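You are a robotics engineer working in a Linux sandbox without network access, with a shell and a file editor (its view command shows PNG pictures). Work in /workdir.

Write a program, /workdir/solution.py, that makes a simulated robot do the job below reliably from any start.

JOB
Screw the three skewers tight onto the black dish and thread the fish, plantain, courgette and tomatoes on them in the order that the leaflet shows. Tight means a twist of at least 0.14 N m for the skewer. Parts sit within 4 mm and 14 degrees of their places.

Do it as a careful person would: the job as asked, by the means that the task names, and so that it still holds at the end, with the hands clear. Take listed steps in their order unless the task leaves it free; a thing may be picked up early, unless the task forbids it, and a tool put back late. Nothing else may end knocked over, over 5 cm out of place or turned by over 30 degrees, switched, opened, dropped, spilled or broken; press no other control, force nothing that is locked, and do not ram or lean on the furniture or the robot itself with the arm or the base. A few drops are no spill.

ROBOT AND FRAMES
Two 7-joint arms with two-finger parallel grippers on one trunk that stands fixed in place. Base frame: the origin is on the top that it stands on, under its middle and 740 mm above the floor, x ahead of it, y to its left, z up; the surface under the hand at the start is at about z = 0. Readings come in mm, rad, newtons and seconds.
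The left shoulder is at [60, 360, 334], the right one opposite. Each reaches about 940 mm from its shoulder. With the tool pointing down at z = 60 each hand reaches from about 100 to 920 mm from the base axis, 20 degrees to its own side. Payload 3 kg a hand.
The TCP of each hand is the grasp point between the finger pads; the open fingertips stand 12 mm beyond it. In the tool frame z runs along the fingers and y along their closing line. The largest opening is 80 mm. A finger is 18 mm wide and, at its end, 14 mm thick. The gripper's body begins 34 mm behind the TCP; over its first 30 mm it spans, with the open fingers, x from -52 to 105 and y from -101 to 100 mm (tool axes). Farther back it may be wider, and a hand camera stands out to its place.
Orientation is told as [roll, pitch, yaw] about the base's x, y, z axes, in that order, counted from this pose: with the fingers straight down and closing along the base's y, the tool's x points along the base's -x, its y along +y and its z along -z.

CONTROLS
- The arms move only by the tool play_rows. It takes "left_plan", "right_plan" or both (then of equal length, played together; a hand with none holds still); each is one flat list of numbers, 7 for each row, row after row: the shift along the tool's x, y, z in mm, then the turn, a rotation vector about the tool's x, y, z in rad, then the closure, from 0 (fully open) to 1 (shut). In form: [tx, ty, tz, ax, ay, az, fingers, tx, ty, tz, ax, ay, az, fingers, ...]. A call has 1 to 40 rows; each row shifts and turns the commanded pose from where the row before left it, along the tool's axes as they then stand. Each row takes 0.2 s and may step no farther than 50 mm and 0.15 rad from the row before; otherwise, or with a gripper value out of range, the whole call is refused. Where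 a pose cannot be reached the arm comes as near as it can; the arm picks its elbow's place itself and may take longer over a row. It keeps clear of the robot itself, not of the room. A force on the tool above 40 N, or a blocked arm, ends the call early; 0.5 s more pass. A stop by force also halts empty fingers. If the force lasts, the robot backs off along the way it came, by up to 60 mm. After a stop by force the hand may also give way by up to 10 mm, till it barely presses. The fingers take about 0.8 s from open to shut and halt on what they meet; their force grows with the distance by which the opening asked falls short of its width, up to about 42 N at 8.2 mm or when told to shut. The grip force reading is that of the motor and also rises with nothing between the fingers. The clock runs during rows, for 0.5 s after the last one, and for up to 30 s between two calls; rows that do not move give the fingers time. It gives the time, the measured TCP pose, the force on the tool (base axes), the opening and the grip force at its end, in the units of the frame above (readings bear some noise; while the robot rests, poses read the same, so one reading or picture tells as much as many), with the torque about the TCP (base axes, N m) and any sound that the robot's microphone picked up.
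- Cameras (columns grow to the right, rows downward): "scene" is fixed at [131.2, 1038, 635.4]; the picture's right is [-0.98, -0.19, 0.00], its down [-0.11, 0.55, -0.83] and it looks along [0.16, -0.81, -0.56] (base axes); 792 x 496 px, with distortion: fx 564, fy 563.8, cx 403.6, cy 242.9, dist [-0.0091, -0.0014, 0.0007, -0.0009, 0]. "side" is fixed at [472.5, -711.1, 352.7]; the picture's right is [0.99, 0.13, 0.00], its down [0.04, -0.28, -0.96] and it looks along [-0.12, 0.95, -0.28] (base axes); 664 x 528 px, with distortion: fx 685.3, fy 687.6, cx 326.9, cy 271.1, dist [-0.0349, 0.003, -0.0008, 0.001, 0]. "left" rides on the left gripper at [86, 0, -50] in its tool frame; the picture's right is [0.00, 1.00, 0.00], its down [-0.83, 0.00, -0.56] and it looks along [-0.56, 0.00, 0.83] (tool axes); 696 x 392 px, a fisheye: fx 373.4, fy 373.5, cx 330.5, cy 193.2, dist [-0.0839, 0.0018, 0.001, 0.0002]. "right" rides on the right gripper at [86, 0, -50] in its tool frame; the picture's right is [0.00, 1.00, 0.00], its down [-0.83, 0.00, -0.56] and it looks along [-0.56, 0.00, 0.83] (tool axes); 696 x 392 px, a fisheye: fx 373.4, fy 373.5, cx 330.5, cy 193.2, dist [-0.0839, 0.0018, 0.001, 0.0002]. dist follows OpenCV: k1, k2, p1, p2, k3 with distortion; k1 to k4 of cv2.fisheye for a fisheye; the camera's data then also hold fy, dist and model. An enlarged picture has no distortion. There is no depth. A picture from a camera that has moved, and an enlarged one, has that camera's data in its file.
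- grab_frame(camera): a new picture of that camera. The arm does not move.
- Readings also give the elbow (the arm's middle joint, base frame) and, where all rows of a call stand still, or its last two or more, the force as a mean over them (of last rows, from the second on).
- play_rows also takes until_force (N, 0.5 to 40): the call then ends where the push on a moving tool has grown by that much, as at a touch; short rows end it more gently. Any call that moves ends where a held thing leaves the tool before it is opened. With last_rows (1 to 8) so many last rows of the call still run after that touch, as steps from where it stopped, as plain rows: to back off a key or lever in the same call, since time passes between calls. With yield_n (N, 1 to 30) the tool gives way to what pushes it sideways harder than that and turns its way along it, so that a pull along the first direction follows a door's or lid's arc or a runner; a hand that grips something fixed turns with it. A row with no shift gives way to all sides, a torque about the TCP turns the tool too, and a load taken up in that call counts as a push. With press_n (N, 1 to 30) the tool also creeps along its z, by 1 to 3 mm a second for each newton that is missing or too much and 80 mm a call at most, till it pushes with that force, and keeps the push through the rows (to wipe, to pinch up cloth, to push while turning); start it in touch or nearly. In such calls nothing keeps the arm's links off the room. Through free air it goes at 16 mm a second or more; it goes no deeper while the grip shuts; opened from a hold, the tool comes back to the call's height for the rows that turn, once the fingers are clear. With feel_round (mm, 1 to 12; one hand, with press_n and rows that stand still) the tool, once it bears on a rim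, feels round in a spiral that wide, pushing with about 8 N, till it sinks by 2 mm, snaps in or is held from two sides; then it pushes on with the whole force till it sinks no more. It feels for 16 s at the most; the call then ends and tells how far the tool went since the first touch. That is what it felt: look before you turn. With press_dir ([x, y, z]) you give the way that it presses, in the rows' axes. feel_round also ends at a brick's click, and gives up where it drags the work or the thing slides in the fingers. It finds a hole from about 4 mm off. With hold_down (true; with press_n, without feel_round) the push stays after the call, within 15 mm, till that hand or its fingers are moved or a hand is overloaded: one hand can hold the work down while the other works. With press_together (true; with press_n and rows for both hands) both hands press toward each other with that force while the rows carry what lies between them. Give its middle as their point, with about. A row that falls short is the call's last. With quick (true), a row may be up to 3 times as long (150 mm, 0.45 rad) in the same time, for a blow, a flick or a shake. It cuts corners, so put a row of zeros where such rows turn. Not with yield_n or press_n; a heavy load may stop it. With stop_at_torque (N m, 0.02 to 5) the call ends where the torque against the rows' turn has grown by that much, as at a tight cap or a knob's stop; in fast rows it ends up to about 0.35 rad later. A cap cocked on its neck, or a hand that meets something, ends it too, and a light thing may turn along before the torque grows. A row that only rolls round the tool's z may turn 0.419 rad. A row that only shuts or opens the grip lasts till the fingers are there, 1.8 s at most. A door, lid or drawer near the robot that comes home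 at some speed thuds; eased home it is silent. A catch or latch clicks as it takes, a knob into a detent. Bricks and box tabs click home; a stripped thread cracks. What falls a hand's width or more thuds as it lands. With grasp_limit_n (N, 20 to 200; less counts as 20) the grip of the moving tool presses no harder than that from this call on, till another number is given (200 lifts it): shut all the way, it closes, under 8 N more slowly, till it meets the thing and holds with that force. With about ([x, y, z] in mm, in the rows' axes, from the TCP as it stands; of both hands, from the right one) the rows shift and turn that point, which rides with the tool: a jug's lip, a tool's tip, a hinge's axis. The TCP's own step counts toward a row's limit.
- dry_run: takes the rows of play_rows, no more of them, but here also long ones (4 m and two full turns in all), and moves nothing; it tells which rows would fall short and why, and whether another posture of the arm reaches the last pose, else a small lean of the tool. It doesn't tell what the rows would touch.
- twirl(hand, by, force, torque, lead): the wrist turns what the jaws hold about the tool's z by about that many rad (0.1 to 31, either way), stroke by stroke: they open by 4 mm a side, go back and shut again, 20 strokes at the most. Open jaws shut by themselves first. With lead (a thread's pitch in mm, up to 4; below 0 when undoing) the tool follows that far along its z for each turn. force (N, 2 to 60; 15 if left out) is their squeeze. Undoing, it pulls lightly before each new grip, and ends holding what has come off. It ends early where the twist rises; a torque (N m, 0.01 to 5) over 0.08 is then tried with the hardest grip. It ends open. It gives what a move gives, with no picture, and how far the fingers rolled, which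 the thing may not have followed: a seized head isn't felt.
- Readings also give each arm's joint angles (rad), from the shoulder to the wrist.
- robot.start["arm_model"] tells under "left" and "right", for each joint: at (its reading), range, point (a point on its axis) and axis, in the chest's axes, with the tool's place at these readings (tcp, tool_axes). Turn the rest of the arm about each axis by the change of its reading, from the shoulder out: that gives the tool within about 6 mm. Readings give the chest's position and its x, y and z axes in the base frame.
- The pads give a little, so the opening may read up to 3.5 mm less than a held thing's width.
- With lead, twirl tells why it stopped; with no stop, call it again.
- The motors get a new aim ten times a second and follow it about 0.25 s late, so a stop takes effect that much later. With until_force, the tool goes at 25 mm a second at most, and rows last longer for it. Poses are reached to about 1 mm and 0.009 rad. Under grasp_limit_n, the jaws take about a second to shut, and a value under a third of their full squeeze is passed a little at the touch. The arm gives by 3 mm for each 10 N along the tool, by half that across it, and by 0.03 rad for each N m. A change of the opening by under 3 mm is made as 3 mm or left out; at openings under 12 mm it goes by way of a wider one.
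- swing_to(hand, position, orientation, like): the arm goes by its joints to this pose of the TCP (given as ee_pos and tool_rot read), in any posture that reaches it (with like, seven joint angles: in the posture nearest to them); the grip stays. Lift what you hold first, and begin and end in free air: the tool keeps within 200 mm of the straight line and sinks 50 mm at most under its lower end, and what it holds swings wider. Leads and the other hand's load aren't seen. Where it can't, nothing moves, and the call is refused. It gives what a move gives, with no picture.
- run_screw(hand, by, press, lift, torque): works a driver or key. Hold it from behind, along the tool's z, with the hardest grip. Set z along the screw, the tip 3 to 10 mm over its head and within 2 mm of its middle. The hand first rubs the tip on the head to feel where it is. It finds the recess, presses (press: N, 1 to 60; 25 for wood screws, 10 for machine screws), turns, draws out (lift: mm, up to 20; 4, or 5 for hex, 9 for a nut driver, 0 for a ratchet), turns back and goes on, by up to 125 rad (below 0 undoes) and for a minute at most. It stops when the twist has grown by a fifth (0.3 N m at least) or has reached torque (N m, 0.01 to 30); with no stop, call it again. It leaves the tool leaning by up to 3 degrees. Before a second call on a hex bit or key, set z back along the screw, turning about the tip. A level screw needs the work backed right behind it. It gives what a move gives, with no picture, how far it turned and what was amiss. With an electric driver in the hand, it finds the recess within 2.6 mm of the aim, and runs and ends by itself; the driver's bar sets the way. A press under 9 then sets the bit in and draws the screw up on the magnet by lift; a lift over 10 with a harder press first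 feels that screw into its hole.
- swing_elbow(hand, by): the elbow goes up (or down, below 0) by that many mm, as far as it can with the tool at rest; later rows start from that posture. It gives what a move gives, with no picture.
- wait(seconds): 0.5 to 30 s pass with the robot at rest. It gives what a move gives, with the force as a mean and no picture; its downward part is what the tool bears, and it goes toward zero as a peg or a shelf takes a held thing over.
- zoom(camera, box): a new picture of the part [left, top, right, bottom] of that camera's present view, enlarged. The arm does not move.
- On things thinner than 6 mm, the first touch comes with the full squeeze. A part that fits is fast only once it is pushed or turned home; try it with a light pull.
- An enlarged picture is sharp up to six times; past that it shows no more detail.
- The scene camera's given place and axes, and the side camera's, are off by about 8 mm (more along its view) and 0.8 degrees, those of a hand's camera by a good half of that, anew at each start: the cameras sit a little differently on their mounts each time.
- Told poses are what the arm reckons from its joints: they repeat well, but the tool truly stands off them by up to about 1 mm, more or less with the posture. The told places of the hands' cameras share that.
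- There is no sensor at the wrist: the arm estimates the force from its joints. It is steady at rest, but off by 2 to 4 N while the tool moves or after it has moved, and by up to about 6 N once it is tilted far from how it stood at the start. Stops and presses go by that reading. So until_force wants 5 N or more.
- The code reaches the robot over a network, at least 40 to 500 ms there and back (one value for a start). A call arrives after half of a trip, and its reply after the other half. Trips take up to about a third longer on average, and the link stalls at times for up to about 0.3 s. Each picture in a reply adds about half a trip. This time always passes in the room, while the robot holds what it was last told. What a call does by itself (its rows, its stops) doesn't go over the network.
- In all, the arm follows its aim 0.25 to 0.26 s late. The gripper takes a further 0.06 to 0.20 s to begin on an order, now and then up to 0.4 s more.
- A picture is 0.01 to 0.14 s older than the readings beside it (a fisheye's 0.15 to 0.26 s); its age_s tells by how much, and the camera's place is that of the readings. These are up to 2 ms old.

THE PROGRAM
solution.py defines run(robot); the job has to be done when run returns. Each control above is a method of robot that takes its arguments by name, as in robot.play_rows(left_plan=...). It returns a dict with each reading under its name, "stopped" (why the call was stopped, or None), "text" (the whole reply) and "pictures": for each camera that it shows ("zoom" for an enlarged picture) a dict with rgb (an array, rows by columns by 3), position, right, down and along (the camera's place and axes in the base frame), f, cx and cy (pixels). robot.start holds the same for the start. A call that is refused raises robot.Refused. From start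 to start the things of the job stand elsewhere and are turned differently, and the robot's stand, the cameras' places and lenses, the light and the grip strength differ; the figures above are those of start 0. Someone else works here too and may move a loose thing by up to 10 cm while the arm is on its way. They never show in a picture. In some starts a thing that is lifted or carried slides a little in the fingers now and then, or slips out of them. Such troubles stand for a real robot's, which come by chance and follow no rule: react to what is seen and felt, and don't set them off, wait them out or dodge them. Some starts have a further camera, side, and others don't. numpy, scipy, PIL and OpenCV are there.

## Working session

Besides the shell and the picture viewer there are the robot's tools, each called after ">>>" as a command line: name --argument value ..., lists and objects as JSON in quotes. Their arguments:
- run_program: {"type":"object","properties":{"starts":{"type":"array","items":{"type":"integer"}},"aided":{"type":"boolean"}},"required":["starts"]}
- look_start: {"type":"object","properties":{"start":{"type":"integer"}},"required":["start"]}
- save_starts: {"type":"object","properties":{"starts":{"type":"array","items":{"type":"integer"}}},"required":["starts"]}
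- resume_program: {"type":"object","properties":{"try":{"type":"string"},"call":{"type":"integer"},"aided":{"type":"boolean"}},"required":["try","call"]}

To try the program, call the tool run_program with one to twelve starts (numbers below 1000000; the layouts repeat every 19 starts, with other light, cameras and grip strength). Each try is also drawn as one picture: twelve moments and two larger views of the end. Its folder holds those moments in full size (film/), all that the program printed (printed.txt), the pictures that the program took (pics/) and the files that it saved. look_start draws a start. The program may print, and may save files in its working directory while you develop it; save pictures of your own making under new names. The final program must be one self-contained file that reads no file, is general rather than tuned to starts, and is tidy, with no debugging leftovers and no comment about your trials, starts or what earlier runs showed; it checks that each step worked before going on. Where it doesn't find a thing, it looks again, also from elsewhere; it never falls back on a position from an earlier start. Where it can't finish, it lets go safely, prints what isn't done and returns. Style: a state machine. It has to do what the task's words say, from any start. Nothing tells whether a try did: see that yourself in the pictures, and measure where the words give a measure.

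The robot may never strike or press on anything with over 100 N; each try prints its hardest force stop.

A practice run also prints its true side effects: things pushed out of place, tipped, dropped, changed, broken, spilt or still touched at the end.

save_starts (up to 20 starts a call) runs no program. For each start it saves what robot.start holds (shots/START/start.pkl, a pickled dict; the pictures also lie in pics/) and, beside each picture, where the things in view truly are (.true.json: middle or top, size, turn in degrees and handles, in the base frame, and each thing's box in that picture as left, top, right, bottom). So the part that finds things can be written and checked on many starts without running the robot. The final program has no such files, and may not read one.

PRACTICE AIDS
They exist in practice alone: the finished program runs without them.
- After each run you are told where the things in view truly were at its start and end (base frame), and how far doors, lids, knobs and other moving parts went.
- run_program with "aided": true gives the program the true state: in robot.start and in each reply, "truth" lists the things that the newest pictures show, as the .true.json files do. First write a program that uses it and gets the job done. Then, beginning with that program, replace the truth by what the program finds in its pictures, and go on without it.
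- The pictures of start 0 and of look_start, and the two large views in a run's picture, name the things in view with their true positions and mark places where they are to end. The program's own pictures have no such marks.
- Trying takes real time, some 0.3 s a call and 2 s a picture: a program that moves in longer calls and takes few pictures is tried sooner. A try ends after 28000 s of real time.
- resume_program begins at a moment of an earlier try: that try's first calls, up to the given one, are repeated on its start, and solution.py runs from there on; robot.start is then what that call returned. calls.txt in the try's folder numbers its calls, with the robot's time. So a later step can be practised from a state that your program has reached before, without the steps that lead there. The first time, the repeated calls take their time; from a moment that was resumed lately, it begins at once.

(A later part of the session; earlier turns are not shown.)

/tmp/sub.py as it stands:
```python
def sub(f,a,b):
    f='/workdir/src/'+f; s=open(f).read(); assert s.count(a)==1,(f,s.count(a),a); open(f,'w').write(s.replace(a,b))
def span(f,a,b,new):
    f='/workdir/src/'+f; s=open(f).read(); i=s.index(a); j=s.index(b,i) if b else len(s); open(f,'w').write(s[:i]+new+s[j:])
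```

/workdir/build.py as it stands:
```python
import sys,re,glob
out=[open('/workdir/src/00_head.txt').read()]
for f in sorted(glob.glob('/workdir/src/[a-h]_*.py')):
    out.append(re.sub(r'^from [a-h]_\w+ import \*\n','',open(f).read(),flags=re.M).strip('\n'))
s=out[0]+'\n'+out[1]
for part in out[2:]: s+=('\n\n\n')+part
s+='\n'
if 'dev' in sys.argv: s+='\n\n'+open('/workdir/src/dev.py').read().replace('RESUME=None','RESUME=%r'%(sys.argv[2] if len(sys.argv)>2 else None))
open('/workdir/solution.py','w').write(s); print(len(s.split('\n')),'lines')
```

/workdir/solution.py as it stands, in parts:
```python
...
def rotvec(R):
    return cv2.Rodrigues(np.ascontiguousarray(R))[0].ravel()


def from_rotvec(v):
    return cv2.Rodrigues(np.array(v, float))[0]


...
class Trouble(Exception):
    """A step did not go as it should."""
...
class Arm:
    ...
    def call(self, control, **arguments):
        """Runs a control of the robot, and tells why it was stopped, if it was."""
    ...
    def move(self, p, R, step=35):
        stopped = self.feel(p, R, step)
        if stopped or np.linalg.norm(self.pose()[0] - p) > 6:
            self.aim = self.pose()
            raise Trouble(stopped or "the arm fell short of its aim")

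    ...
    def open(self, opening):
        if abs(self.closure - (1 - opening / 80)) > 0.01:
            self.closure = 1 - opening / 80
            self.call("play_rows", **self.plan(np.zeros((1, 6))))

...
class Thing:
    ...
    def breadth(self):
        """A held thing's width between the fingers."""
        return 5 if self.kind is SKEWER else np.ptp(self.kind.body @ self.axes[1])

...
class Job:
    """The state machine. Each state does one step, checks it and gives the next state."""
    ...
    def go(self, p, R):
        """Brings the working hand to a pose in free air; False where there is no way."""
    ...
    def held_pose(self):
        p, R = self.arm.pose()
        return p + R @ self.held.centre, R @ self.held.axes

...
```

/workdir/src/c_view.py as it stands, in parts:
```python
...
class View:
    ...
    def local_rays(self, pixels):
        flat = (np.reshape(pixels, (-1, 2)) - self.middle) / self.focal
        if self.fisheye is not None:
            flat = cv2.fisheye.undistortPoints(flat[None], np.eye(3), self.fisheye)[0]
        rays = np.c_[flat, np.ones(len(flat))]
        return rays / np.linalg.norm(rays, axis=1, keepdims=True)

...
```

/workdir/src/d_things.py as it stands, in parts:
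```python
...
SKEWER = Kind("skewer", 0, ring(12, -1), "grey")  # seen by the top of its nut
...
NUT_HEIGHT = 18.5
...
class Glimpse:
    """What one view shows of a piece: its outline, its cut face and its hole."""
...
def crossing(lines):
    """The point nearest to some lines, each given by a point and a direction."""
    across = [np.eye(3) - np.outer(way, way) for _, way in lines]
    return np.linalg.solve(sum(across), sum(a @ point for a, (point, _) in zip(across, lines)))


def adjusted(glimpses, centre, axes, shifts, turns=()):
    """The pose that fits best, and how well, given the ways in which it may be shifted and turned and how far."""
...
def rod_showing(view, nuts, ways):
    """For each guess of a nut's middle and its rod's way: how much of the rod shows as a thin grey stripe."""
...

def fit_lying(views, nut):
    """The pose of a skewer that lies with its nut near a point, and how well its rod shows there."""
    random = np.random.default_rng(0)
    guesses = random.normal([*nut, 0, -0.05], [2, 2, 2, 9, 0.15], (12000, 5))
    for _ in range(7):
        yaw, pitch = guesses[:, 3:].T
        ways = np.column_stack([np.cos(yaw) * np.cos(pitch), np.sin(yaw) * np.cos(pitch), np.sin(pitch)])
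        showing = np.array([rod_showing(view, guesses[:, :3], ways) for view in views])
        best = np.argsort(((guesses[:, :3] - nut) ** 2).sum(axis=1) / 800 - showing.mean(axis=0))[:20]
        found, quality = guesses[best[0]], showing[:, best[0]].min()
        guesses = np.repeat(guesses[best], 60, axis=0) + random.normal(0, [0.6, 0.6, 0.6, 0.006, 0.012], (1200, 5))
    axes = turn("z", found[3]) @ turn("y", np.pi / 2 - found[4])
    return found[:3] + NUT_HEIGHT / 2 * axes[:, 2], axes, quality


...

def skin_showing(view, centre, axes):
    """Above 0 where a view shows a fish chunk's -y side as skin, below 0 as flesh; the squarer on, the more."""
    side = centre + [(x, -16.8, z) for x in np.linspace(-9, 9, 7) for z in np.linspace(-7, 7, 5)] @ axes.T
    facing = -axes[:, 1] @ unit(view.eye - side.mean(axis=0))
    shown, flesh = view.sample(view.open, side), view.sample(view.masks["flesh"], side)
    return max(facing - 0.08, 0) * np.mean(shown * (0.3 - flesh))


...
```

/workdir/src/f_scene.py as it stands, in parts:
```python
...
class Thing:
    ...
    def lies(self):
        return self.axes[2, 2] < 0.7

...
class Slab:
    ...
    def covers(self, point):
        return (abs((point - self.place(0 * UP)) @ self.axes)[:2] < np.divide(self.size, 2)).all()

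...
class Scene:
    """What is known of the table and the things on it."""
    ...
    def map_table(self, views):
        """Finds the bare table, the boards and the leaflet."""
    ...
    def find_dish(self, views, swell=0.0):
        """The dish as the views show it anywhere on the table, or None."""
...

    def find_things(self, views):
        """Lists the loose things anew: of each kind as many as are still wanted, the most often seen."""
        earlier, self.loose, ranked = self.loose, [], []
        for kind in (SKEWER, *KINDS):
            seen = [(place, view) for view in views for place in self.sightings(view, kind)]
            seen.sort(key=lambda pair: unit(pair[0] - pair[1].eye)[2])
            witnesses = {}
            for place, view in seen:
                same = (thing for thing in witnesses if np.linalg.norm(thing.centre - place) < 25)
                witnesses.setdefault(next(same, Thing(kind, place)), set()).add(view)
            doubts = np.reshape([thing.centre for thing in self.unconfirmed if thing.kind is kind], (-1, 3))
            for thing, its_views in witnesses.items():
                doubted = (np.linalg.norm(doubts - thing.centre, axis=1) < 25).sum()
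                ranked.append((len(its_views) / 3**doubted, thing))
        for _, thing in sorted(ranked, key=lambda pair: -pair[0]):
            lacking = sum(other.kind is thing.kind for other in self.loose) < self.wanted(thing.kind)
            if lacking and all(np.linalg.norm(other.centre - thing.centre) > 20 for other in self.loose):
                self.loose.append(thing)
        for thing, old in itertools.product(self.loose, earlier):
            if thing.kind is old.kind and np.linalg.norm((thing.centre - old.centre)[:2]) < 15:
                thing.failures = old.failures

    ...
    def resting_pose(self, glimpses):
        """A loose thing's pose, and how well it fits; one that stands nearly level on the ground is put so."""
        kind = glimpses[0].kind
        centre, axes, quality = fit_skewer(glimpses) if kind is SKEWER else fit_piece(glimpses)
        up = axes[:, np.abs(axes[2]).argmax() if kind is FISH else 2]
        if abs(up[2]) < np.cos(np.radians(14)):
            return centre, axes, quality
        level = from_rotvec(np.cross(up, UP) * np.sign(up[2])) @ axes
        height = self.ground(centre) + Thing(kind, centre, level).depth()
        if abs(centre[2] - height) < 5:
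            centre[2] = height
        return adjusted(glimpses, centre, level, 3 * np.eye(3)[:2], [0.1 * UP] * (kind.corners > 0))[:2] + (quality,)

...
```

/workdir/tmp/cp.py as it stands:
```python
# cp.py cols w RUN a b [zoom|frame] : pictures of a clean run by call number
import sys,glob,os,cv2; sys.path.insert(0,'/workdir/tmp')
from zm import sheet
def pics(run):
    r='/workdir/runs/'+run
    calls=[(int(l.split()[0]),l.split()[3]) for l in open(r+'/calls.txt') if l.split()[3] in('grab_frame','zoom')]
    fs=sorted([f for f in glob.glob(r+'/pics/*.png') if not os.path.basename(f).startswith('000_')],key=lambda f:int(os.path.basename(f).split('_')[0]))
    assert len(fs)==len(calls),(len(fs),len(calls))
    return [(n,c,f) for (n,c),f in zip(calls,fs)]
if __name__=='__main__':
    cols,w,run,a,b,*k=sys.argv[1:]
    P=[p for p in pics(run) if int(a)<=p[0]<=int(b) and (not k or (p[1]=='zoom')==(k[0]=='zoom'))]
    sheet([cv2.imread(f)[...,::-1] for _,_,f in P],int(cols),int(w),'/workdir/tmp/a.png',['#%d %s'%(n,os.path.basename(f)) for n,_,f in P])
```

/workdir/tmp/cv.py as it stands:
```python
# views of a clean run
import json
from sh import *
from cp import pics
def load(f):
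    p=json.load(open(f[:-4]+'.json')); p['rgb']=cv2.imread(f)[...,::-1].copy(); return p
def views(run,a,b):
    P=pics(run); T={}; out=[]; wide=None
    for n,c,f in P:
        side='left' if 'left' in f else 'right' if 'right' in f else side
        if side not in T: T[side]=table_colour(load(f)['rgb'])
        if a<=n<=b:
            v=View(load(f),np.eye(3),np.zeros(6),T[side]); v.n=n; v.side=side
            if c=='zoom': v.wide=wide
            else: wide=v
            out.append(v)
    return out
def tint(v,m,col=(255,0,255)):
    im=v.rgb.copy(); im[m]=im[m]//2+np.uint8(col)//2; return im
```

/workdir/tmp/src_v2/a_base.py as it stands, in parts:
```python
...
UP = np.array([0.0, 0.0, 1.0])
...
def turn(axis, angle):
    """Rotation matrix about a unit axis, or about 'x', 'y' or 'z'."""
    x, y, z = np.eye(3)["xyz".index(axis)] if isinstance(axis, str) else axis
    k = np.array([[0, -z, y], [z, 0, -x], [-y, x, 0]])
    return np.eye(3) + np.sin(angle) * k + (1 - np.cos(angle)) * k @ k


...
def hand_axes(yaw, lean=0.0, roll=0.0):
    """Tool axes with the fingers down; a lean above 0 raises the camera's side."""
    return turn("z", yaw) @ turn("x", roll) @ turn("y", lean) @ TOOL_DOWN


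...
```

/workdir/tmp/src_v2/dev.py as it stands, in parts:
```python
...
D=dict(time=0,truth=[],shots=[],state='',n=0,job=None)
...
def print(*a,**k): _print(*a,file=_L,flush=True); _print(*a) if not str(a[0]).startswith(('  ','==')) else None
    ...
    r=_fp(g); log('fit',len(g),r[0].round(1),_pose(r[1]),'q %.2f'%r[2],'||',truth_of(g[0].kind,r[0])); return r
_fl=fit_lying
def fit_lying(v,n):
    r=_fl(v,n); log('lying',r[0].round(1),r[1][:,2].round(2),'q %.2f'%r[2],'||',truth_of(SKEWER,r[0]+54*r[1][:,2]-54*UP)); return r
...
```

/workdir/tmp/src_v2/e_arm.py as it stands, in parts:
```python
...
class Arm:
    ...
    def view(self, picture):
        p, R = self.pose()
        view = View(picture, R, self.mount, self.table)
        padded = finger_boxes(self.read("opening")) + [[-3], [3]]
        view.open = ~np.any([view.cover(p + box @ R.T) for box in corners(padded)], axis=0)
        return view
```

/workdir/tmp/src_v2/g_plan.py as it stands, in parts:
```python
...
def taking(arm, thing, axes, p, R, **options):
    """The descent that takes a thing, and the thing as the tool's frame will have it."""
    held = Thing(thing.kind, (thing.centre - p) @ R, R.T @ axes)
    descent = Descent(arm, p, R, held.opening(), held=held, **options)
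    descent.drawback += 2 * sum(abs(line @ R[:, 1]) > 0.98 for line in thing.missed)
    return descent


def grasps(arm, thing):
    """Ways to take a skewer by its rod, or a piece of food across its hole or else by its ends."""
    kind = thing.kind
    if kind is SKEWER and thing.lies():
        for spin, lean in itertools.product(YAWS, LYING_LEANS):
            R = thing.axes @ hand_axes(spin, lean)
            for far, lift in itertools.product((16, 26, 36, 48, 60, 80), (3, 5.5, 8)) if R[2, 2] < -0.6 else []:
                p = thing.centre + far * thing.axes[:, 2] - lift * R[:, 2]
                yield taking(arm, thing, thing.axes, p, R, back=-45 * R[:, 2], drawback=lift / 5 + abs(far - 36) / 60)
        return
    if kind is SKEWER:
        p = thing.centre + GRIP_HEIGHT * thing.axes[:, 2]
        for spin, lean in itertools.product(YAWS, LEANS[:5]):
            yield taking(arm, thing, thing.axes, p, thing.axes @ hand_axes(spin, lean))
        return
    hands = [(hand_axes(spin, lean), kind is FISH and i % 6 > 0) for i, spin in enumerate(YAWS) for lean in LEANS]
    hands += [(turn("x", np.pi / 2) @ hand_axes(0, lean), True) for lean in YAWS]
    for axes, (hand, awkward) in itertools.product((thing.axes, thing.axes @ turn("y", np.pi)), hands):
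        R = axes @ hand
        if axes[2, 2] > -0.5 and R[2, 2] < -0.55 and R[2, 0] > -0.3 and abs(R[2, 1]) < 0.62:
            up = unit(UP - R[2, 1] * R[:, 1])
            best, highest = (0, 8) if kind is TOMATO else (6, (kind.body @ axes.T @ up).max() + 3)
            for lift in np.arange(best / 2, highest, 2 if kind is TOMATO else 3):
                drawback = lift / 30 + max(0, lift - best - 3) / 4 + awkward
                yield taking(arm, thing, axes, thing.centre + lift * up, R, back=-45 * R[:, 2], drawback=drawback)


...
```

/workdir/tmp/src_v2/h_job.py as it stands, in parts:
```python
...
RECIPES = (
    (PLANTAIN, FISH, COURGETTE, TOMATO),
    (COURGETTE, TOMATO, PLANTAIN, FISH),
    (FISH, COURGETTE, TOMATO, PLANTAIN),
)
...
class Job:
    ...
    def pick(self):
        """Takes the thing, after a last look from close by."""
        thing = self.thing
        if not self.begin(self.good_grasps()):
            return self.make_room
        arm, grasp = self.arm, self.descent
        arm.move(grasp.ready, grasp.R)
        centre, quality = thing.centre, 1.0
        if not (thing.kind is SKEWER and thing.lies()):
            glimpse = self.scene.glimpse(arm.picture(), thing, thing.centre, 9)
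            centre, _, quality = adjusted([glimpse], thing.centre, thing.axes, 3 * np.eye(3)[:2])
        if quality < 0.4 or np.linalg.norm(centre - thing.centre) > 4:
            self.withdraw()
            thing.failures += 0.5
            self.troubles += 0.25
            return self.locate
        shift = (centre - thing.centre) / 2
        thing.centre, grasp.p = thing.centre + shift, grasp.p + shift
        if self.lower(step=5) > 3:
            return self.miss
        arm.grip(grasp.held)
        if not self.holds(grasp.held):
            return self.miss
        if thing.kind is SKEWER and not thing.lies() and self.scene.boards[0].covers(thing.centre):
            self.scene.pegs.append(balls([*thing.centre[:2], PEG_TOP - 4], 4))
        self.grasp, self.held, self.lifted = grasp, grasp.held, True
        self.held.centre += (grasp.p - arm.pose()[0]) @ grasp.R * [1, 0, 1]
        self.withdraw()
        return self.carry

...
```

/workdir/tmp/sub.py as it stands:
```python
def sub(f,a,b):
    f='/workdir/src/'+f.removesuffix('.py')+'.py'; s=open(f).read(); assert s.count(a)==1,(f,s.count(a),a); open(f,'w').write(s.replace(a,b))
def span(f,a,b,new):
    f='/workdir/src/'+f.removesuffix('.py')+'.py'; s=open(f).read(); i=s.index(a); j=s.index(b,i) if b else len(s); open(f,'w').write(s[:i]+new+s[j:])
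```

View /workdir/tmp/a.png

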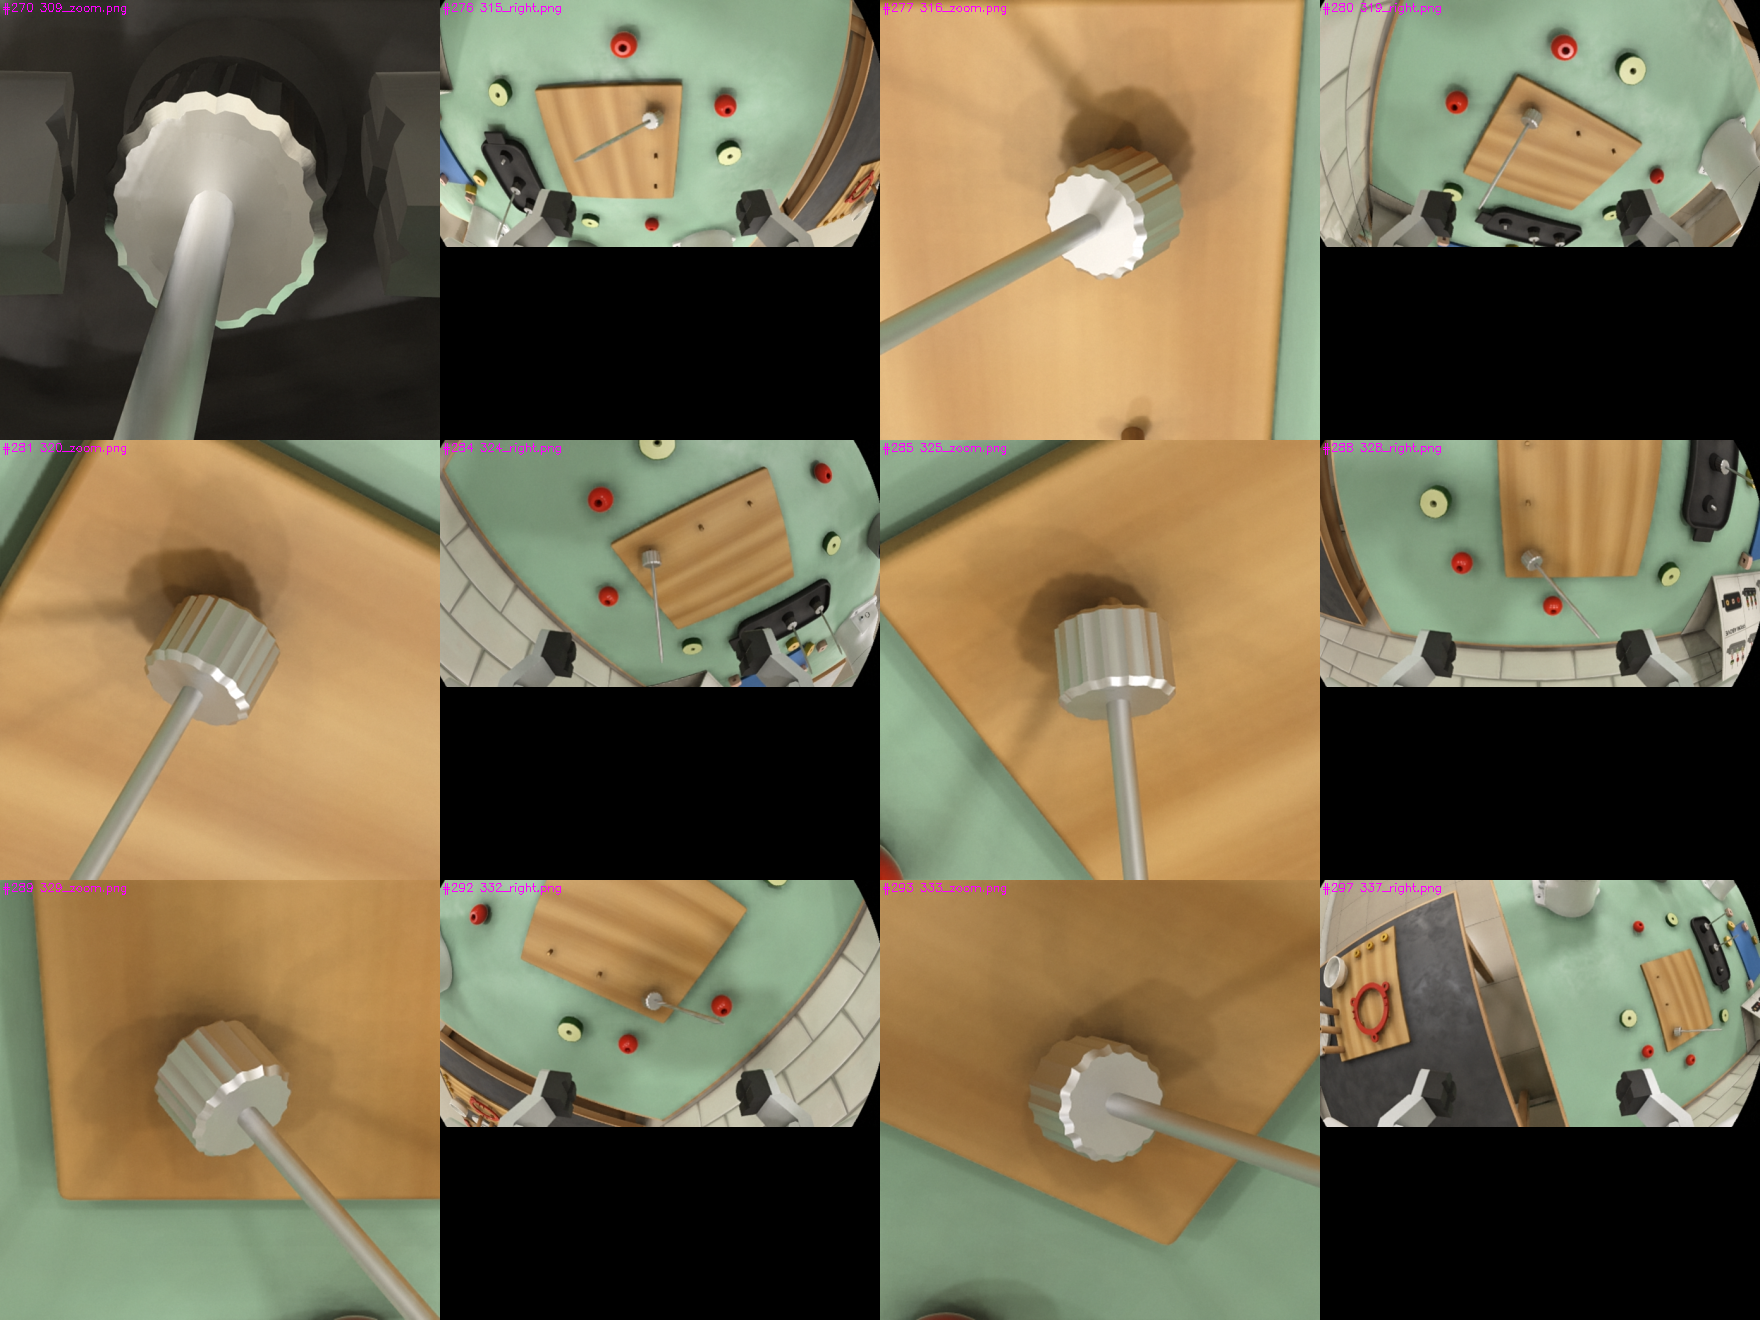

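```bash
cd /workdir/tmp; export OMP_NUM_THREADS=1; cat > ed.py <<'E'
from sub import *
span('d_things','def fit_lying','def skin_showing','''def fit_tilted(views, nut):
    """The pose of a skewer that leans or lies with its nut near a point, and how well its rod shows there."""
    random = np.random.default_rng(0)
    guesses = np.c_[random.normal(nut, 2, (30000, 3)), random.uniform([-np.pi, -0.35], [np.pi, 1.5], (30000, 2))]
    for _ in range(7):
        yaw, pitch = guesses[:, 3:].T
        ways = np.column_stack([np.cos(yaw) * np.cos(pitch), np.sin(yaw) * np.cos(pitch), np.sin(pitch)])
        showing = np.array([rod_showing(view, guesses[:, :3], ways) for view in views])
        best = np.argsort(((guesses[:, :3] - nut) ** 2).sum(axis=1) / 800 - showing.mean(axis=0))[:20]
        found, quality = guesses[best[0]], showing[:, best[0]].min()
        guesses = np.repeat(guesses[best], 60, axis=0) + random.normal(0, [0.6, 0.6, 0.6, 0.008, 0.012], (1200, 5))
    axes = turn("z", found[3]) @ turn("y", np.pi / 2 - found[4])
    return found[:3] + NUT_HEIGHT / 2 * axes[:, 2], axes, quality


def fit_skewer(glimpses):
    """The pose of a skewer that stands, leans or lies, and how well the glimpses agree."""
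    nut = crossing([(g.view.eye, g.sight) for g in glimpses])
    standing = adjusted(glimpses, nut, np.eye(3), 5 * np.eye(3))
    views = [g.view.wide for g in glimpses]
    if any(rod_showing(view, standing[0][None] - 6 * UP, UP[None]) > 0.5 for view in views):
        return standing
    return fit_tilted(views, nut - 6 * UP)  # what shows of a tilted nut is its lit upper side


''')
sub('dev','''_fl=fit_lying
def fit_lying(v,n):''','''_fl=fit_tilted
def fit_tilted(v,n):''')
E
python ed.py; cat > sk.py <<'E'
from cv import *
import os,time
for r in sorted(glob.glob('/workdir/runs/06[789]_*')):
    r=os.path.basename(r)
    V=views(r,1,330); A=[v for v in V if not v.wide and v.eye[2]>420 and v.n<32]
    S=Scene(RECIPES); S.map_table(A); S.dish=S.find_dish(A)
    Z=[v for v in V if v.wide]
    for a,b in zip(Z,Z[1:]):
        if b.n-a.n>6 or a.axes[:,2]@b.axes[:,2]>0.97: continue
        ray=lambda v:(v.eye,v.axes@v.local_rays(np.array(v.rgb.shape[1::-1])/2)[0])
        c=crossing([ray(a),ray(b)])
        if S.dish.covers(c): continue
        G=[Glimpse(v,SKEWER,c,12) for v in(a,b)]
        if not all(g.found for g in G) or not S.boards[0].covers(c) and r[-3:] not in('142','146'): continue
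        st=adjusted(G,c,np.eye(3),5*np.eye(3)); t=time.time(); ti=fit_tilted([a.wide,b.wide],c-6*UP); t=time.time()-t
        print(r[-3:],a.n,c.round(),'stand',(st[0]-c).round(),'q %.2f'%st[2],'rod',np.array([rod_showing(v.wide,st[0][None]-6*UP,UP[None])[0] for v in(a,b)]),'| tilted',ti[0].round(1),ti[1][:,2],'q %.2f'%ti[2],'%.1fs'%t)
E
python sk.py
```

```text
134 70 [ 430. -336.   19.] stand [1. 0. 4.] q 0.41 rod [0.41 0.56] | tilted [ 432.2 -333.6   20.5] [0.44 0.28 0.85] q 0.06 0.5s
134 132 [ 352. -335.   20.] stand [-1. -0.  4.] q 0.46 rod [0.92 0.6 ] | tilted [ 352.6 -336.5   23.8] [-0.02  0.02  1.  ] q 0.66 0.5s
134 204 [ 278. -328.   32.] stand [ 1.  2. -2.] q 0.76 rod [0.89 0.51] | tilted [ 278.6 -327.8   35.7] [ 0.   -0.01  1.  ] q 0.85 0.5s
135 72 [ 434. -478.   31.] stand [0. 0. 4.] q 0.60 rod [0.66 0.69] | tilted [ 433.1 -478.1   35.8] [0. 0. 1.] q 0.77 0.4s
135 134 [ 359. -467.   33.] stand [-0. -1.  3.] q 0.73 rod [0.73 0.51] | tilted [ 359.7 -470.5   36. ] [-0.05  0.11  0.99] q 0.42 0.4s
135 196 [ 285. -455.   31.] stand [-0. -1.  4.] q 0.79 rod [0.55 0.63] | tilted [ 283.3 -457.    32.7] [0.03 0.   1.  ] q 0.84 0.4s
136 70 [ 448. -380.   37.] stand [2. 1. 3.] q 0.49 rod [0.03 0.59] | tilted [ 443.3 -384.3   38.6] [-0.48 -0.28  0.83] q 0.01 0.4s
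136 132 [ 526. -373.   36.] stand [-0.  1.  4.] q 0.52 rod [0.49 0.56] | tilted [ 527.  -372.8   41.2] [-0.01  0.    1.  ] q 0.82 0.4s
136 194 [ 379. -382.   36.] stand [-1. -2.  4.] q 0.49 rod [0.68 0.15] | tilted [ 378.6 -383.3   40.9] [-0.  0.  1.] q 0.84 0.4s
137 67 [ 442. -254.   25.] stand [1. 0. 5.] q 0.48 rod [0.68 0.35] | tilted [ 447.2 -252.5   28.2] [0.46 0.25 0.85] q 0.14 0.4s
137 137 [ 514. -264.   25.] stand [-0.  0.  4.] q 0.62 rod [0.8  0.51] | tilted [ 514.2 -264.4   26.7] [-0.02  0.01  1.  ] q 0.64 0.4s
137 199 [ 368. -242.   26.] stand [ 1. -0.  4.] q 0.54 rod [0.42 0.42] | tilted [ 369.4 -243.4   29. ] [0.01 0.   1.  ] q 0.77 0.4s
138 72 [ 419. -423.   20.] stand [0. 1. 5.] q 0.73 rod [0.66 0.62] | tilted [ 420.1 -421.6   26.3] [-0.02 -0.02  1.  ] q 0.71 0.4s
138 134 [ 342. -425.   25.] stand [-0.  2. -1.] q 0.40 rod [0.95 0.08] | tilted [ 345.1 -427.7   27.5] [0.01 0.02 1.  ] q 0.95 0.4s
138 206 [ 263. -426.   29.] stand [2. 0. 1.] q 0.77 rod [0.73 0.65] | tilted [ 263.8 -425.9   32.6] [ 0.03 -0.01  1.  ] q 0.76 0.4s
139 72 [ 431. -444.   25.] stand [0. 1. 3.] q 0.63 rod [0.74 0.83] | tilted [ 429.6 -443.9   30.5] [0.01 0.02 1.  ] q 0.83 0.4s
139 134 [ 355. -445.   26.] stand [-1. -0.  3.] q 0.69 rod [0.72 0.55] | tilted [ 355.5 -446.1   30.2] [-0.02  0.02  1.  ] q 0.71 0.4s
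139 206 [ 280. -445.   25.] stand [-1. -1.  3.] q 0.84 rod [0.44 0.85] | tilted [ 280.8 -446.8   25.7] [ 0.03 -0.01  1.  ] q 0.81 0.4s
140 94 [ 428. -542.   30.] stand [ 0. -1.  2.] q 0.70 rod [0.68 0.94] | tilted [ 429.1 -541.9   31.5] [-0. -0.  1.] q 0.83 0.4s
140 170 [ 354. -542.   30.] stand [ 0. -1.  2.] q 0.61 rod [0.62 0.58] | tilted [ 352.7 -540.    33.8] [ 0. -0.  1.] q 0.74 0.4s
140 232 [ 282. -543.   31.] stand [-1. -0.  3.] q 0.80 rod [0.7  0.68] | tilted [ 282.9 -544.4   33.4] [-0.01  0.01  1.  ] q 0.78 0.4s
141 72 [ 430. -443.   17.] stand [-2.  1.  5.] q 0.50 rod [0.14 0.82] | tilted [ 428.6 -442.4   22.2] [0.01 0.02 1.  ] q 0.81 0.4s
141 134 [ 351. -444.   16.] stand [ 1.  3. -1.] q 0.63 rod [0.96 0.67] | tilted [ 351.2 -443.7   19.9] [0.02 0.07 1.  ] q 0.90 0.4s
141 206 [ 279. -448.   17.] stand [ 0. -1.  5.] q 0.69 rod [0.4  0.59] | tilted [ 278.7 -449.5   16.8] [ 0.03 -0.01  1.  ] q 0.68 0.4s
142 70 [ 443. -327.   32.] stand [ 2. -0.  4.] q 0.56 rod [0.57 0.38] | tilted [ 444.3 -325.8   34.3] [0.48 0.27 0.84] q 0.06 0.4s
142 131 [ 368. -326.   32.] stand [ 1. -0.  4.] q 0.64 rod [0.49 0.53] | tilted [ 366.1 -328.    34.4] [0.01 0.01 1.  ] q 0.63 0.4s
142 203 [ 293. -324.   31.] stand [ 0. -1.  3.] q 0.79 rod [0.63 0.41] | tilted [ 298.6 -325.6   31.8] [0.45 0.23 0.86] q 0.33 0.4s
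142 275 [ 445. -325.   33.] stand [-1. -1.  3.] q 0.72 rod [0.44 0.91] | tilted [ 445. -326.   35.] [-0.02  0.01  1.  ] q 0.77 0.4s
143 72 [ 390. -456.   29.] stand [ 1. -1.  3.] q 0.85 rod [0.53 0.37] | tilted [ 391.6 -455.3   30.2] [ 0.53 -0.02  0.85] q 0.06 0.4s
143 141 [ 317. -455.   27.] stand [-0. -1.  4.] q 0.72 rod [0.55 0.86] | tilted [ 316.1 -455.6   27.2] [-0.   -0.01  1.  ] q 0.64 0.4s
143 213 [ 241. -457.   26.] stand [-0.  1. -0.] q 0.77 rod [0.43 0.18] | tilted [ 243.1 -456.4   26.5] [0.11 0.23 0.97] q 0.21 0.4s
144 70 [ 418. -340.   28.] stand [1. 0. 4.] q 0.75 rod [0.7  0.35] | tilted [ 417.7 -340.5   31.9] [-0.01  0.01  1.  ] q 0.71 0.4s
144 132 [ 345. -344.   28.] stand [-1. -1.  3.] q 0.63 rod [0.35 0.7 ] | tilted [ 347.3 -341.9   30.8] [0.43 0.29 0.85] q 0.27 0.4s
144 211 [ 270. -351.   28.] stand [-1.  1. -0.] q 0.66 rod [0.52 0.39] | tilted [ 271.1 -349.8   28.8] [-0.01  0.24  0.97] q 0.15 0.4s
145 70 [ 446. -343.   17.] stand [0. 1. 5.] q 0.60 rod [0.55 0.56] | tilted [ 444.6 -343.4   21.9] [0.01 0.02 1.  ] q 0.69 0.4s
145 132 [ 372. -343.   17.] stand [1. 0. 5.] q 0.64 rod [0.42 0.62] | tilted [ 372.6 -343.7   17.3] [-0.01 -0.01  1.  ] q 0.50 0.4s
145 211 [ 295. -342.   15.] stand [ 2. -1.  6.] q 0.74 rod [0.39 0.43] | tilted [ 294.  -343.3   18.2] [-0.04 -0.01  1.  ] q 0.70 0.4s
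146 67 [ 274. -152.   22.] stand [-1.  3.  4.] q 0.52 rod [0.19 0.71] | tilted [ 274.6 -154.    23.9] [ 0.   -0.01  1.  ] q 0.76 0.4s
146 129 [227. 257.  21.] stand [-1. -2.  4.] q 0.14 rod [0.23 0.  ] | tilted [232.2 265.   22.5] [0.41 0.21 0.89] q 0.16 0.4s
146 160 [ 355. -135.   27.] stand [ 1. -3. -2.] q 0.51 rod [0.01 0.48] | tilted [ 358.6 -136.9   28.4] [ 0.43 -0.28  0.86] q 0.28 0.4s
146 222 [ 292. -128.   22.] stand [-1.  1.  2.] q 0.53 rod [0.51 0.1 ] | tilted [ 292.5 -129.6   25.1] [-0.  0.  1.] q 0.64 0.4s
146 296 [ 424. -152.   23.] stand [-2.  4.  5.] q 0.52 rod [0.11 0.65] | tilted [ 422.1 -152.8   22.1] [ 0.01 -0.01  1.  ] q 0.85 0.4s
147 96 [ 429. -394.   27.] stand [ 0. -1.  4.] q 0.71 rod [0.59 0.54] | tilted [ 430.3 -393.1   26.9] [ 0.   -0.03  1.  ] q 0.76 0.4s
147 158 [ 356. -400.   33.] stand [-0.  4. -2.] q 0.75 rod [0.97 0.73] | tilted [ 355.6 -397.7   36.2] [-0.    0.01  1.  ] q 0.76 0.4s
147 230 [ 282. -396.   30.] stand [-1.  1. -1.] q 0.59 rod [0.61 0.17] | tilted [ 285.7 -396.1   31.7] [ 0.46 -0.01  0.89] q 0.13 0.4s
148 71 [ 451. -294.   29.] stand [-0.  2.  4.] q 0.56 rod [0.65 0.6 ] | tilted [ 449.9 -296.1   32.3] [0.01 0.02 1.  ] q 0.80 0.4s
148 147 [ 378. -274.   28.] stand [-1. -1.  4.] q 0.70 rod [0.66 0.63] | tilted [ 377.1 -273.4   28.8] [ 0.01 -0.01  1.  ] q 0.68 0.4s
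148 209 [ 304. -259.   28.] stand [-0. -1.  4.] q 0.71 rod [0.69 0.41] | tilted [ 301.1 -258.9   33.2] [ 0.02 -0.01  1.  ] q 0.72 0.4s
149 72 [ 430. -349.   39.] stand [-2.  0.  2.] q 0.49 rod [0.44 0.12] | tilted [ 434.5 -347.1   41.3] [-0.04 -0.06  1.  ] q 0.48 0.4s
149 134 [ 355. -341.   39.] stand [-1. -1.  4.] q 0.52 rod [0.42 0.43] | tilted [ 359.3 -339.4   41.1] [0.49 0.24 0.84] q 0.07 0.4s
149 221 [ 283. -347.   13.] stand [1. 4. 1.] q 0.39 rod [0.35 0.09] | tilted [ 285.8 -344.4   14.7] [0.38 0.01 0.92] q 0.08 0.4s
150 95 [ 361. -533.   21.] stand [-3. -2.  5.] q 0.50 rod [0.74 0.08] | tilted [ 362.2 -531.8   22. ] [-0.05  0.03  1.  ] q 0.76 0.4s
150 157 [ 291. -541.   26.] stand [-5. -1. 10.] q 0.44 rod [0.74 0.03] | tilted [ 292.9 -538.4   30.3] [-0.01 -0.04  1.  ] q 0.76 0.4s
150 229 [ 217. -534.   21.] stand [-2.  0.  2.] q 0.62 rod [0.42 0.6 ] | tilted [ 216.4 -534.2   25.6] [ 0.03 -0.01  1.  ] q 0.74 0.4s
151 97 [ 489. -208.   28.] stand [-0. -0.  3.] q 0.44 rod [0.59 0.79] | tilted [ 487.9 -207.9   30.7] [-0. -0.  1.] q 0.68 0.4s
151 154 [ 339. -214.   16.] stand [2. 1. 3.] q 0.55 rod [0.65 0.82] | tilted [ 339.7 -215.2   18.2] [0.01 0.02 1.  ] q 0.83 0.4s
151 215 [ 420. -211.   26.] stand [1. 3. 4.] q 0.52 rod [0.52 0.12] | tilted [ 420.9 -211.5   29.1] [-0.01  0.01  1.  ] q 0.61 0.4s
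151 277 [ 487. -206.   24.] stand [ 1. -0.  2.] q 0.34 rod [0.04 0.03] | tilted [ 489.4 -200.8   26.4] [0.2  0.54 0.82] q 0.84 0.5s
151 281 [ 490. -209.   34.] stand [0. 1. 4.] q 0.27 rod [0.   0.08] | tilted [ 491.2 -201.8   34.8] [0.2  0.56 0.8 ] q 0.83 0.4s
151 285 [ 494. -202.   27.] stand [-3. -0.  5.] q 0.31 rod [0.13 0.05] | tilted [ 493.1 -199.3   30.3] [0.17 0.52 0.84] q 0.61 0.4s
151 289 [ 497. -201.   29.] stand [1. 1. 4.] q 0.26 rod [0.   0.07] | tilted [ 494.6 -199.6   30.6] [0.12 0.52 0.85] q 0.62 0.4s
151 325 [ 497. -201.   29.] stand [1. 1. 3.] q 0.24 rod [0.07 0.  ] | tilted [ 496.1 -199.    33.7] [0.13 0.54 0.83] q 0.65 0.4s
152 68 [ 320. -182.   26.] stand [1. 0. 3.] q 0.69 rod [0.42 0.84] | tilted [ 322.1 -183.6   32. ] [-0.02  0.05  1.  ] q 0.80 0.4s
152 136 [ 396. -177.   24.] stand [0. 1. 5.] q 0.74 rod [0.58 0.65] | tilted [ 396.4 -178.8   30. ] [-0.02  0.05  1.  ] q 0.85 0.4s
152 210 [ 469. -175.   36.] stand [0. 2. 4.] q 0.68 rod [0.53 0.42] | tilted [ 464.2 -174.7   36.2] [-0.56 -0.01  0.83] q 0.06 0.4s
```

```bash
cd /workdir/tmp; export OMP_NUM_THREADS=1; cat > ed.py <<'E'
from sub import *
span('d_things','''    standing = adjusted(glimpses, nut''','def skin_showing','''    tilted = fit_tilted([g.view.wide for g in glimpses], nut - 6 * UP)  # what shows of it is its lit upper side
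    if tilted[2] > 0.55 and tilted[1][2, 2] < np.cos(np.radians(7)):
        return tilted
    return adjusted(glimpses, nut, np.eye(3), 5 * np.eye(3))


''')
sub('d_things',"# what shows of it is its lit upper side","# a nut shows its lit upper side")
sub('f_scene','np.cos(np.radians(14)):','np.cos(np.radians(7 if kind is SKEWER else 14)):')
sub('g_plan','''            yield taking(arm, thing, thing.axes, p, thing.axes @ hand_axes(spin, lean))
''','''            yield taking(arm, thing, thing.axes, p, thing.axes @ hand_axes(spin, lean), back=45 * thing.axes[:, 2])
''')
sub('h_job','''        if not (thing.kind is SKEWER and thing.lies()):
''','''        if thing.kind is not SKEWER or thing.axes[2, 2] > 0.999:
''')
E
python ed.py; cd ..; grep -l "left the tool" runs/*/log.txt 2>/dev/null | wc -l; for f in runs/*/log.txt; do grep -B3 "left the tool" $f | grep -E "descent|left the tool" | grep "#" | cut -c1-130 | sed "s|^|$(basename $(dirname $f)) |"; done | tail -40
```

```text
24
017_start0    #82 swing_to {} [370.5, -75.4, 337.3] F [0.9, 0.1, 0.2] Tz -0.06 op 0.0 32.0 stopped (left hand): the held thing left the tool;
022_start21    #585 play_rows {} [484.6, -374.3, 27.8] F [-1.7, -0.3, -0.3] Tz 0.15 op 28.8 15.9 stopped in row 2 (right hand): the held thing
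023_start21    #580 play_rows {} [484.6, -374.2, 27.9] F [-1.6, -0.3, -0.3] Tz 0.15 op 28.8 15.5 stopped in row 1 (right hand): the held thing
023_start21    #590 play_rows {} [484.6, -374.2, 27.8] F [-1.7, -0.4, -0.5] Tz 0.16 op 27.4 16.8 stopped in row 1 (right hand): the held thing
025_start3    #20 play_rows {} [521.8, -142.5, 17.2] F [-1.0, -1.2, 0.5] Tz 0.23 op 30.7 18.6 stopped in row 1 (left hand): the held thing le
025_start3    #56 play_rows {} [521.6, -142.6, 16.8] F [-1.1, -1.1, 0.4] Tz 0.23 op 30.8 17.8 stopped in row 1 (left hand): the held thing le
033_start25    #801 play_rows {'until_force': 6} [463.5, -28.6, 50.8] F [1.4, -1.0, -0.5] Tz 0.08 op 19.0 0.1 stopped in row 4 (right hand): t
033_start25    #1444 play_rows {} [464.2, -27.3, 213.1] F [1.6, -1.1, 0.4] Tz 0.01 op 7.1 0.1 stopped in row 1 (right hand): the held thing le
033_start25    #1517 swing_to {} [347.2, 282.5, 398.7] F [-1.4, 0.5, 0.3] Tz -0.14 op 14.3 0.0 stopped (left hand): the held thing left the to
033_start28    #272 swing_to {} [376.6, -313.8, 331.1] F [-0.4, 0.7, -1.4] Tz -0.01 op 0.0 26.9 stopped (right hand): the held thing left the 
038_start40    #841 play_rows {} [331.7, 204.6, 234.2] F [0.9, 2.8, -1.3] Tz -0.06 op 9.1 0.0 stopped in row 5 (right hand): the held thing le
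038_start42    #82 swing_to {} [103.7, 89.0, 330.0] F [0.0, -0.1, 0.8] Tz 0.05 op 0.0 27.9 stopped (right hand): the held thing left the tool;
041_start43    #240 play_rows {} [359.9, -152.5, 184.0] F [1.8, -0.5, -1.1] Tz -0.07 op 0.0 20.8 stopped in row 1 (right hand): the held thing
041_start47    #319 play_rows {} [227.2, 226.0, 180.1] F [-2.3, 1.9, -1.4] Tz 0.11 op 15.5 0.1 stopped in row 5 (right hand): the held thing l
049_start48    #434 play_rows {} [462.1, -114.9, 57.3] F [-0.2, 0.9, -0.8] Tz -0.17 op 28.1 20.4 stopped in row 2 (right hand): the held thing
049_start48    #506 play_rows {} [265.9, 64.4, 30.4] F [-0.2, 0.2, -0.6] Tz -0.28 op 28.1 27.6 stopped in row 2 (right hand): the held thing l
049_start48    #812 play_rows {} [432.2, 181.1, 27.9] F [2.4, -2.1, 1.0] Tz -0.05 op 29.1 24.9 stopped in row 2 (left hand): the held thing le
055_start55    #510 play_rows {'grasp_limit_n': 200} [514.4, -205.7, 16.4] F [0.2, 0.8, 1.9] Tz 0.05 op 33.0 2.4 stopped in row 2 (right hand)
055_start55    #670 play_rows {} [334.5, -276.3, 191.0] F [-0.5, 0.1, 1.3] Tz -0.02 op 33.2 1.4 stopped in row 2 (right hand): the held thing 
055_start56    #146 play_rows {} [416.3, -210.2, 177.4] F [0.7, 0.3, -2.0] Tz -0.01 op 0.0 30.0 stopped in row 4 (right hand): the held thing 
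055_start56    #569 play_rows {} [199.3, -205.0, 25.1] F [0.9, 1.0, 0.1] Tz -0.2 op 31.0 2.4 stopped in row 1 (left hand): the held thing left
061_start104    #579 play_rows {'until_force': 6} [298.4, 86.7, 167.9] F [-1.3, 0.6, 2.3] Tz -0.01 op 33.1 2.2 stopped in row 16 (left hand): t
061_start105    #151 play_rows {} [314.6, -456.4, 330.4] F [-1.2, 0.5, -2.2] Tz -0.04 op 0.0 25.7 stopped in row 5 (right hand): the held thing
061_start105    #544 play_rows {} [502.4, -327.8, 24.5] F [-0.7, 1.9, -1.5] Tz -0.12 op 33.1 2.0 stopped in row 1 (right hand): the held thing 
061_start110    #613 play_rows {'until_force': 6} [328.9, 29.1, 168.4] F [-0.8, -2.8, -0.7] Tz 0.25 op 31.1 2.3 stopped in row 16 (left hand): 
061_start121    #107 play_rows {} [431.0, -545.4, 177.7] F [0.9, 0.4, 1.4] Tz -0.15 op 0.0 27.0 stopped in row 4 (right hand): the held thing l
064_start124    #768 play_rows {'grasp_limit_n': 200} [185.1, -403.3, 24.1] F [0.1, -1.8, 0.9] Tz 0.0 op 30.8 1.8 stopped in row 2 (right hand)
065_start127    #733 play_rows {} [551.0, -72.8, 69.8] F [-1.8, 0.0, -2.1] Tz 0.09 op 18.5 0.2 stopped in row 1 (right hand): the held thing le
066_start129    #430 play_rows {} [439.6, 118.5, 25.2] F [-0.8, 1.1, -0.8] Tz -0.23 op 33.2 1.6 stopped in row 1 (left hand): the held thing le
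066_start130    #441 play_rows {'until_force': 6} [375.4, 88.7, 170.5] F [-0.2, 0.1, 2.3] Tz 0.11 op 33.3 0.9 stopped in row 16 (right hand): t
066_start131    #703 play_rows {'until_force': 6} [336.3, -272.9, 166.4] F [0.8, -0.3, -0.4] Tz 0.23 op 32.9 1.5 stopped in row 1 (right hand):
066_start132    #84 play_rows {} [355.8, -36.9, 73.9] F [1.6, 0.0, -1.2] Tz 0.02 op 32.5 0.1 stopped in row 4 (right hand): the held thing left
066_start133    #202 play_rows {} [470.5, -171.9, 177.9] F [-0.2, -0.6, -1.4] Tz -0.19 op 0.0 22.1 stopped in row 4 (right hand): the held thin
```

```bash
cd /workdir; export OMP_NUM_THREADS=1; cat > tmp/e_drop.py <<'E'

import random as _random
_rng=_random.Random(_t.time_ns()); DROP=dict(p=0.5,sk=0.7,phase=None)
def _drop(s,what):
    s.arm.open(min(80,s.held.breadth()+9)); s.arm.call('wait',seconds=1); DROP['phase']=None
    if D['truth']: D['robot'].grab_frame(camera='scene')
    print('DROP',what,s.held.kind.name,'at',s.held_pose()[0].round()); raise Trouble('dropped on purpose')
_wd=Job.withdraw
def _withdraw(s):
    if D['state']=='pick' and s.held and _sys._getframe(1).f_code.co_name=='pick':
        first=not D.get('dropped'); DROP['phase']=None
        if first and s.post and _rng.random()<DROP['sk' if s.held.kind is SKEWER else 'p']:
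            D['dropped']=True; DROP['phase']=ph=_rng.choice('aabbcccdd'); d=s.descent
            if ph=='a': s.arm.move(d.p+_rng.uniform(0.15,1)*(d.ready-d.p),d.R,12); _drop(s,ph)
            if ph=='b': s.arm.move(d.ready,d.R,12); s.arm.move(d.ready+_rng.random()*(d.top-d.ready),d.R); _drop(s,ph)
    return _wd(s)
Job.withdraw=_withdraw
_beg2=Job.begin
def _begin2(s,ds):
    p0,R0=s.arm.aim; r=_beg2(s,ds)
    if r and D['state']=='carry' and DROP['phase']:
        d=s.descent; u=_rng.random()
        if DROP['phase']=='c':
            s.descent=None; s.go(p0+u*(d.top-p0),R0@from_rotvec(u*rotvec(R0.T@d.R))); _drop(s,'c')
        s.arm.move(d.top+u*(d.ready-d.top),d.R); _drop(s,'d')
    return r
Job.begin=_begin2
_po=Scene.put_on
def _put_on(s,post,thing):
    j=D['job']
    if D.get('dropped'): print('RECOVERED',thing.kind.name,'troubles',j.troubles)
    D['dropped']=False; j.troubles=0; _po(s,post,thing)
Scene.put_on=_put_on
MOST_TROUBLES=8
E
python build.py dev; cat tmp/e_drop.py >> solution.py; python -c "import solution"; cat tmp/ev.py
```

```text
2184 lines
# ev.py GLOB : unusual events of dev runs
import glob,sys,re
for f in sorted(glob.glob('/workdir/runs/'+sys.argv[1]+'/log.txt')):
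    L=open(f).read().split('\n'); st=[]; ev=[]
    for l in L:
        m=re.match(r'== #(\d+) t=\d+ cpu=\d+ (\w+) \w+ (?:\(\'(\w+))?',l)
        if m:
            n=m[1]; st.append(m[2])
            if m[2] in('set_down','straighten','make_room','miss','recover') or m[2]=='survey' and int(n)>5 or m[2]=='locate' and st[-2]=='pick' or m[2]=='carry' and st[-2]=='align': ev.append('%s:%s(%s)'%(n,m[2],(m[3] or '')[:4]))
        if re.search(r'leant|blocked|passed its limit|thud|REFUSED|POSTURE|DRY|press_n',l): ev.append('%s:!%s'%(n,re.search(r'leant|blocked|passed its limit|thud|REFUSED|POSTURE|DRY|press_n',l)[0]))
        if l.startswith('   depth') and 'STOP' in l and float(l.split()[1])<4: ev.append(n+':probe')
    print(f[14:-8],' '.join(ev))
```

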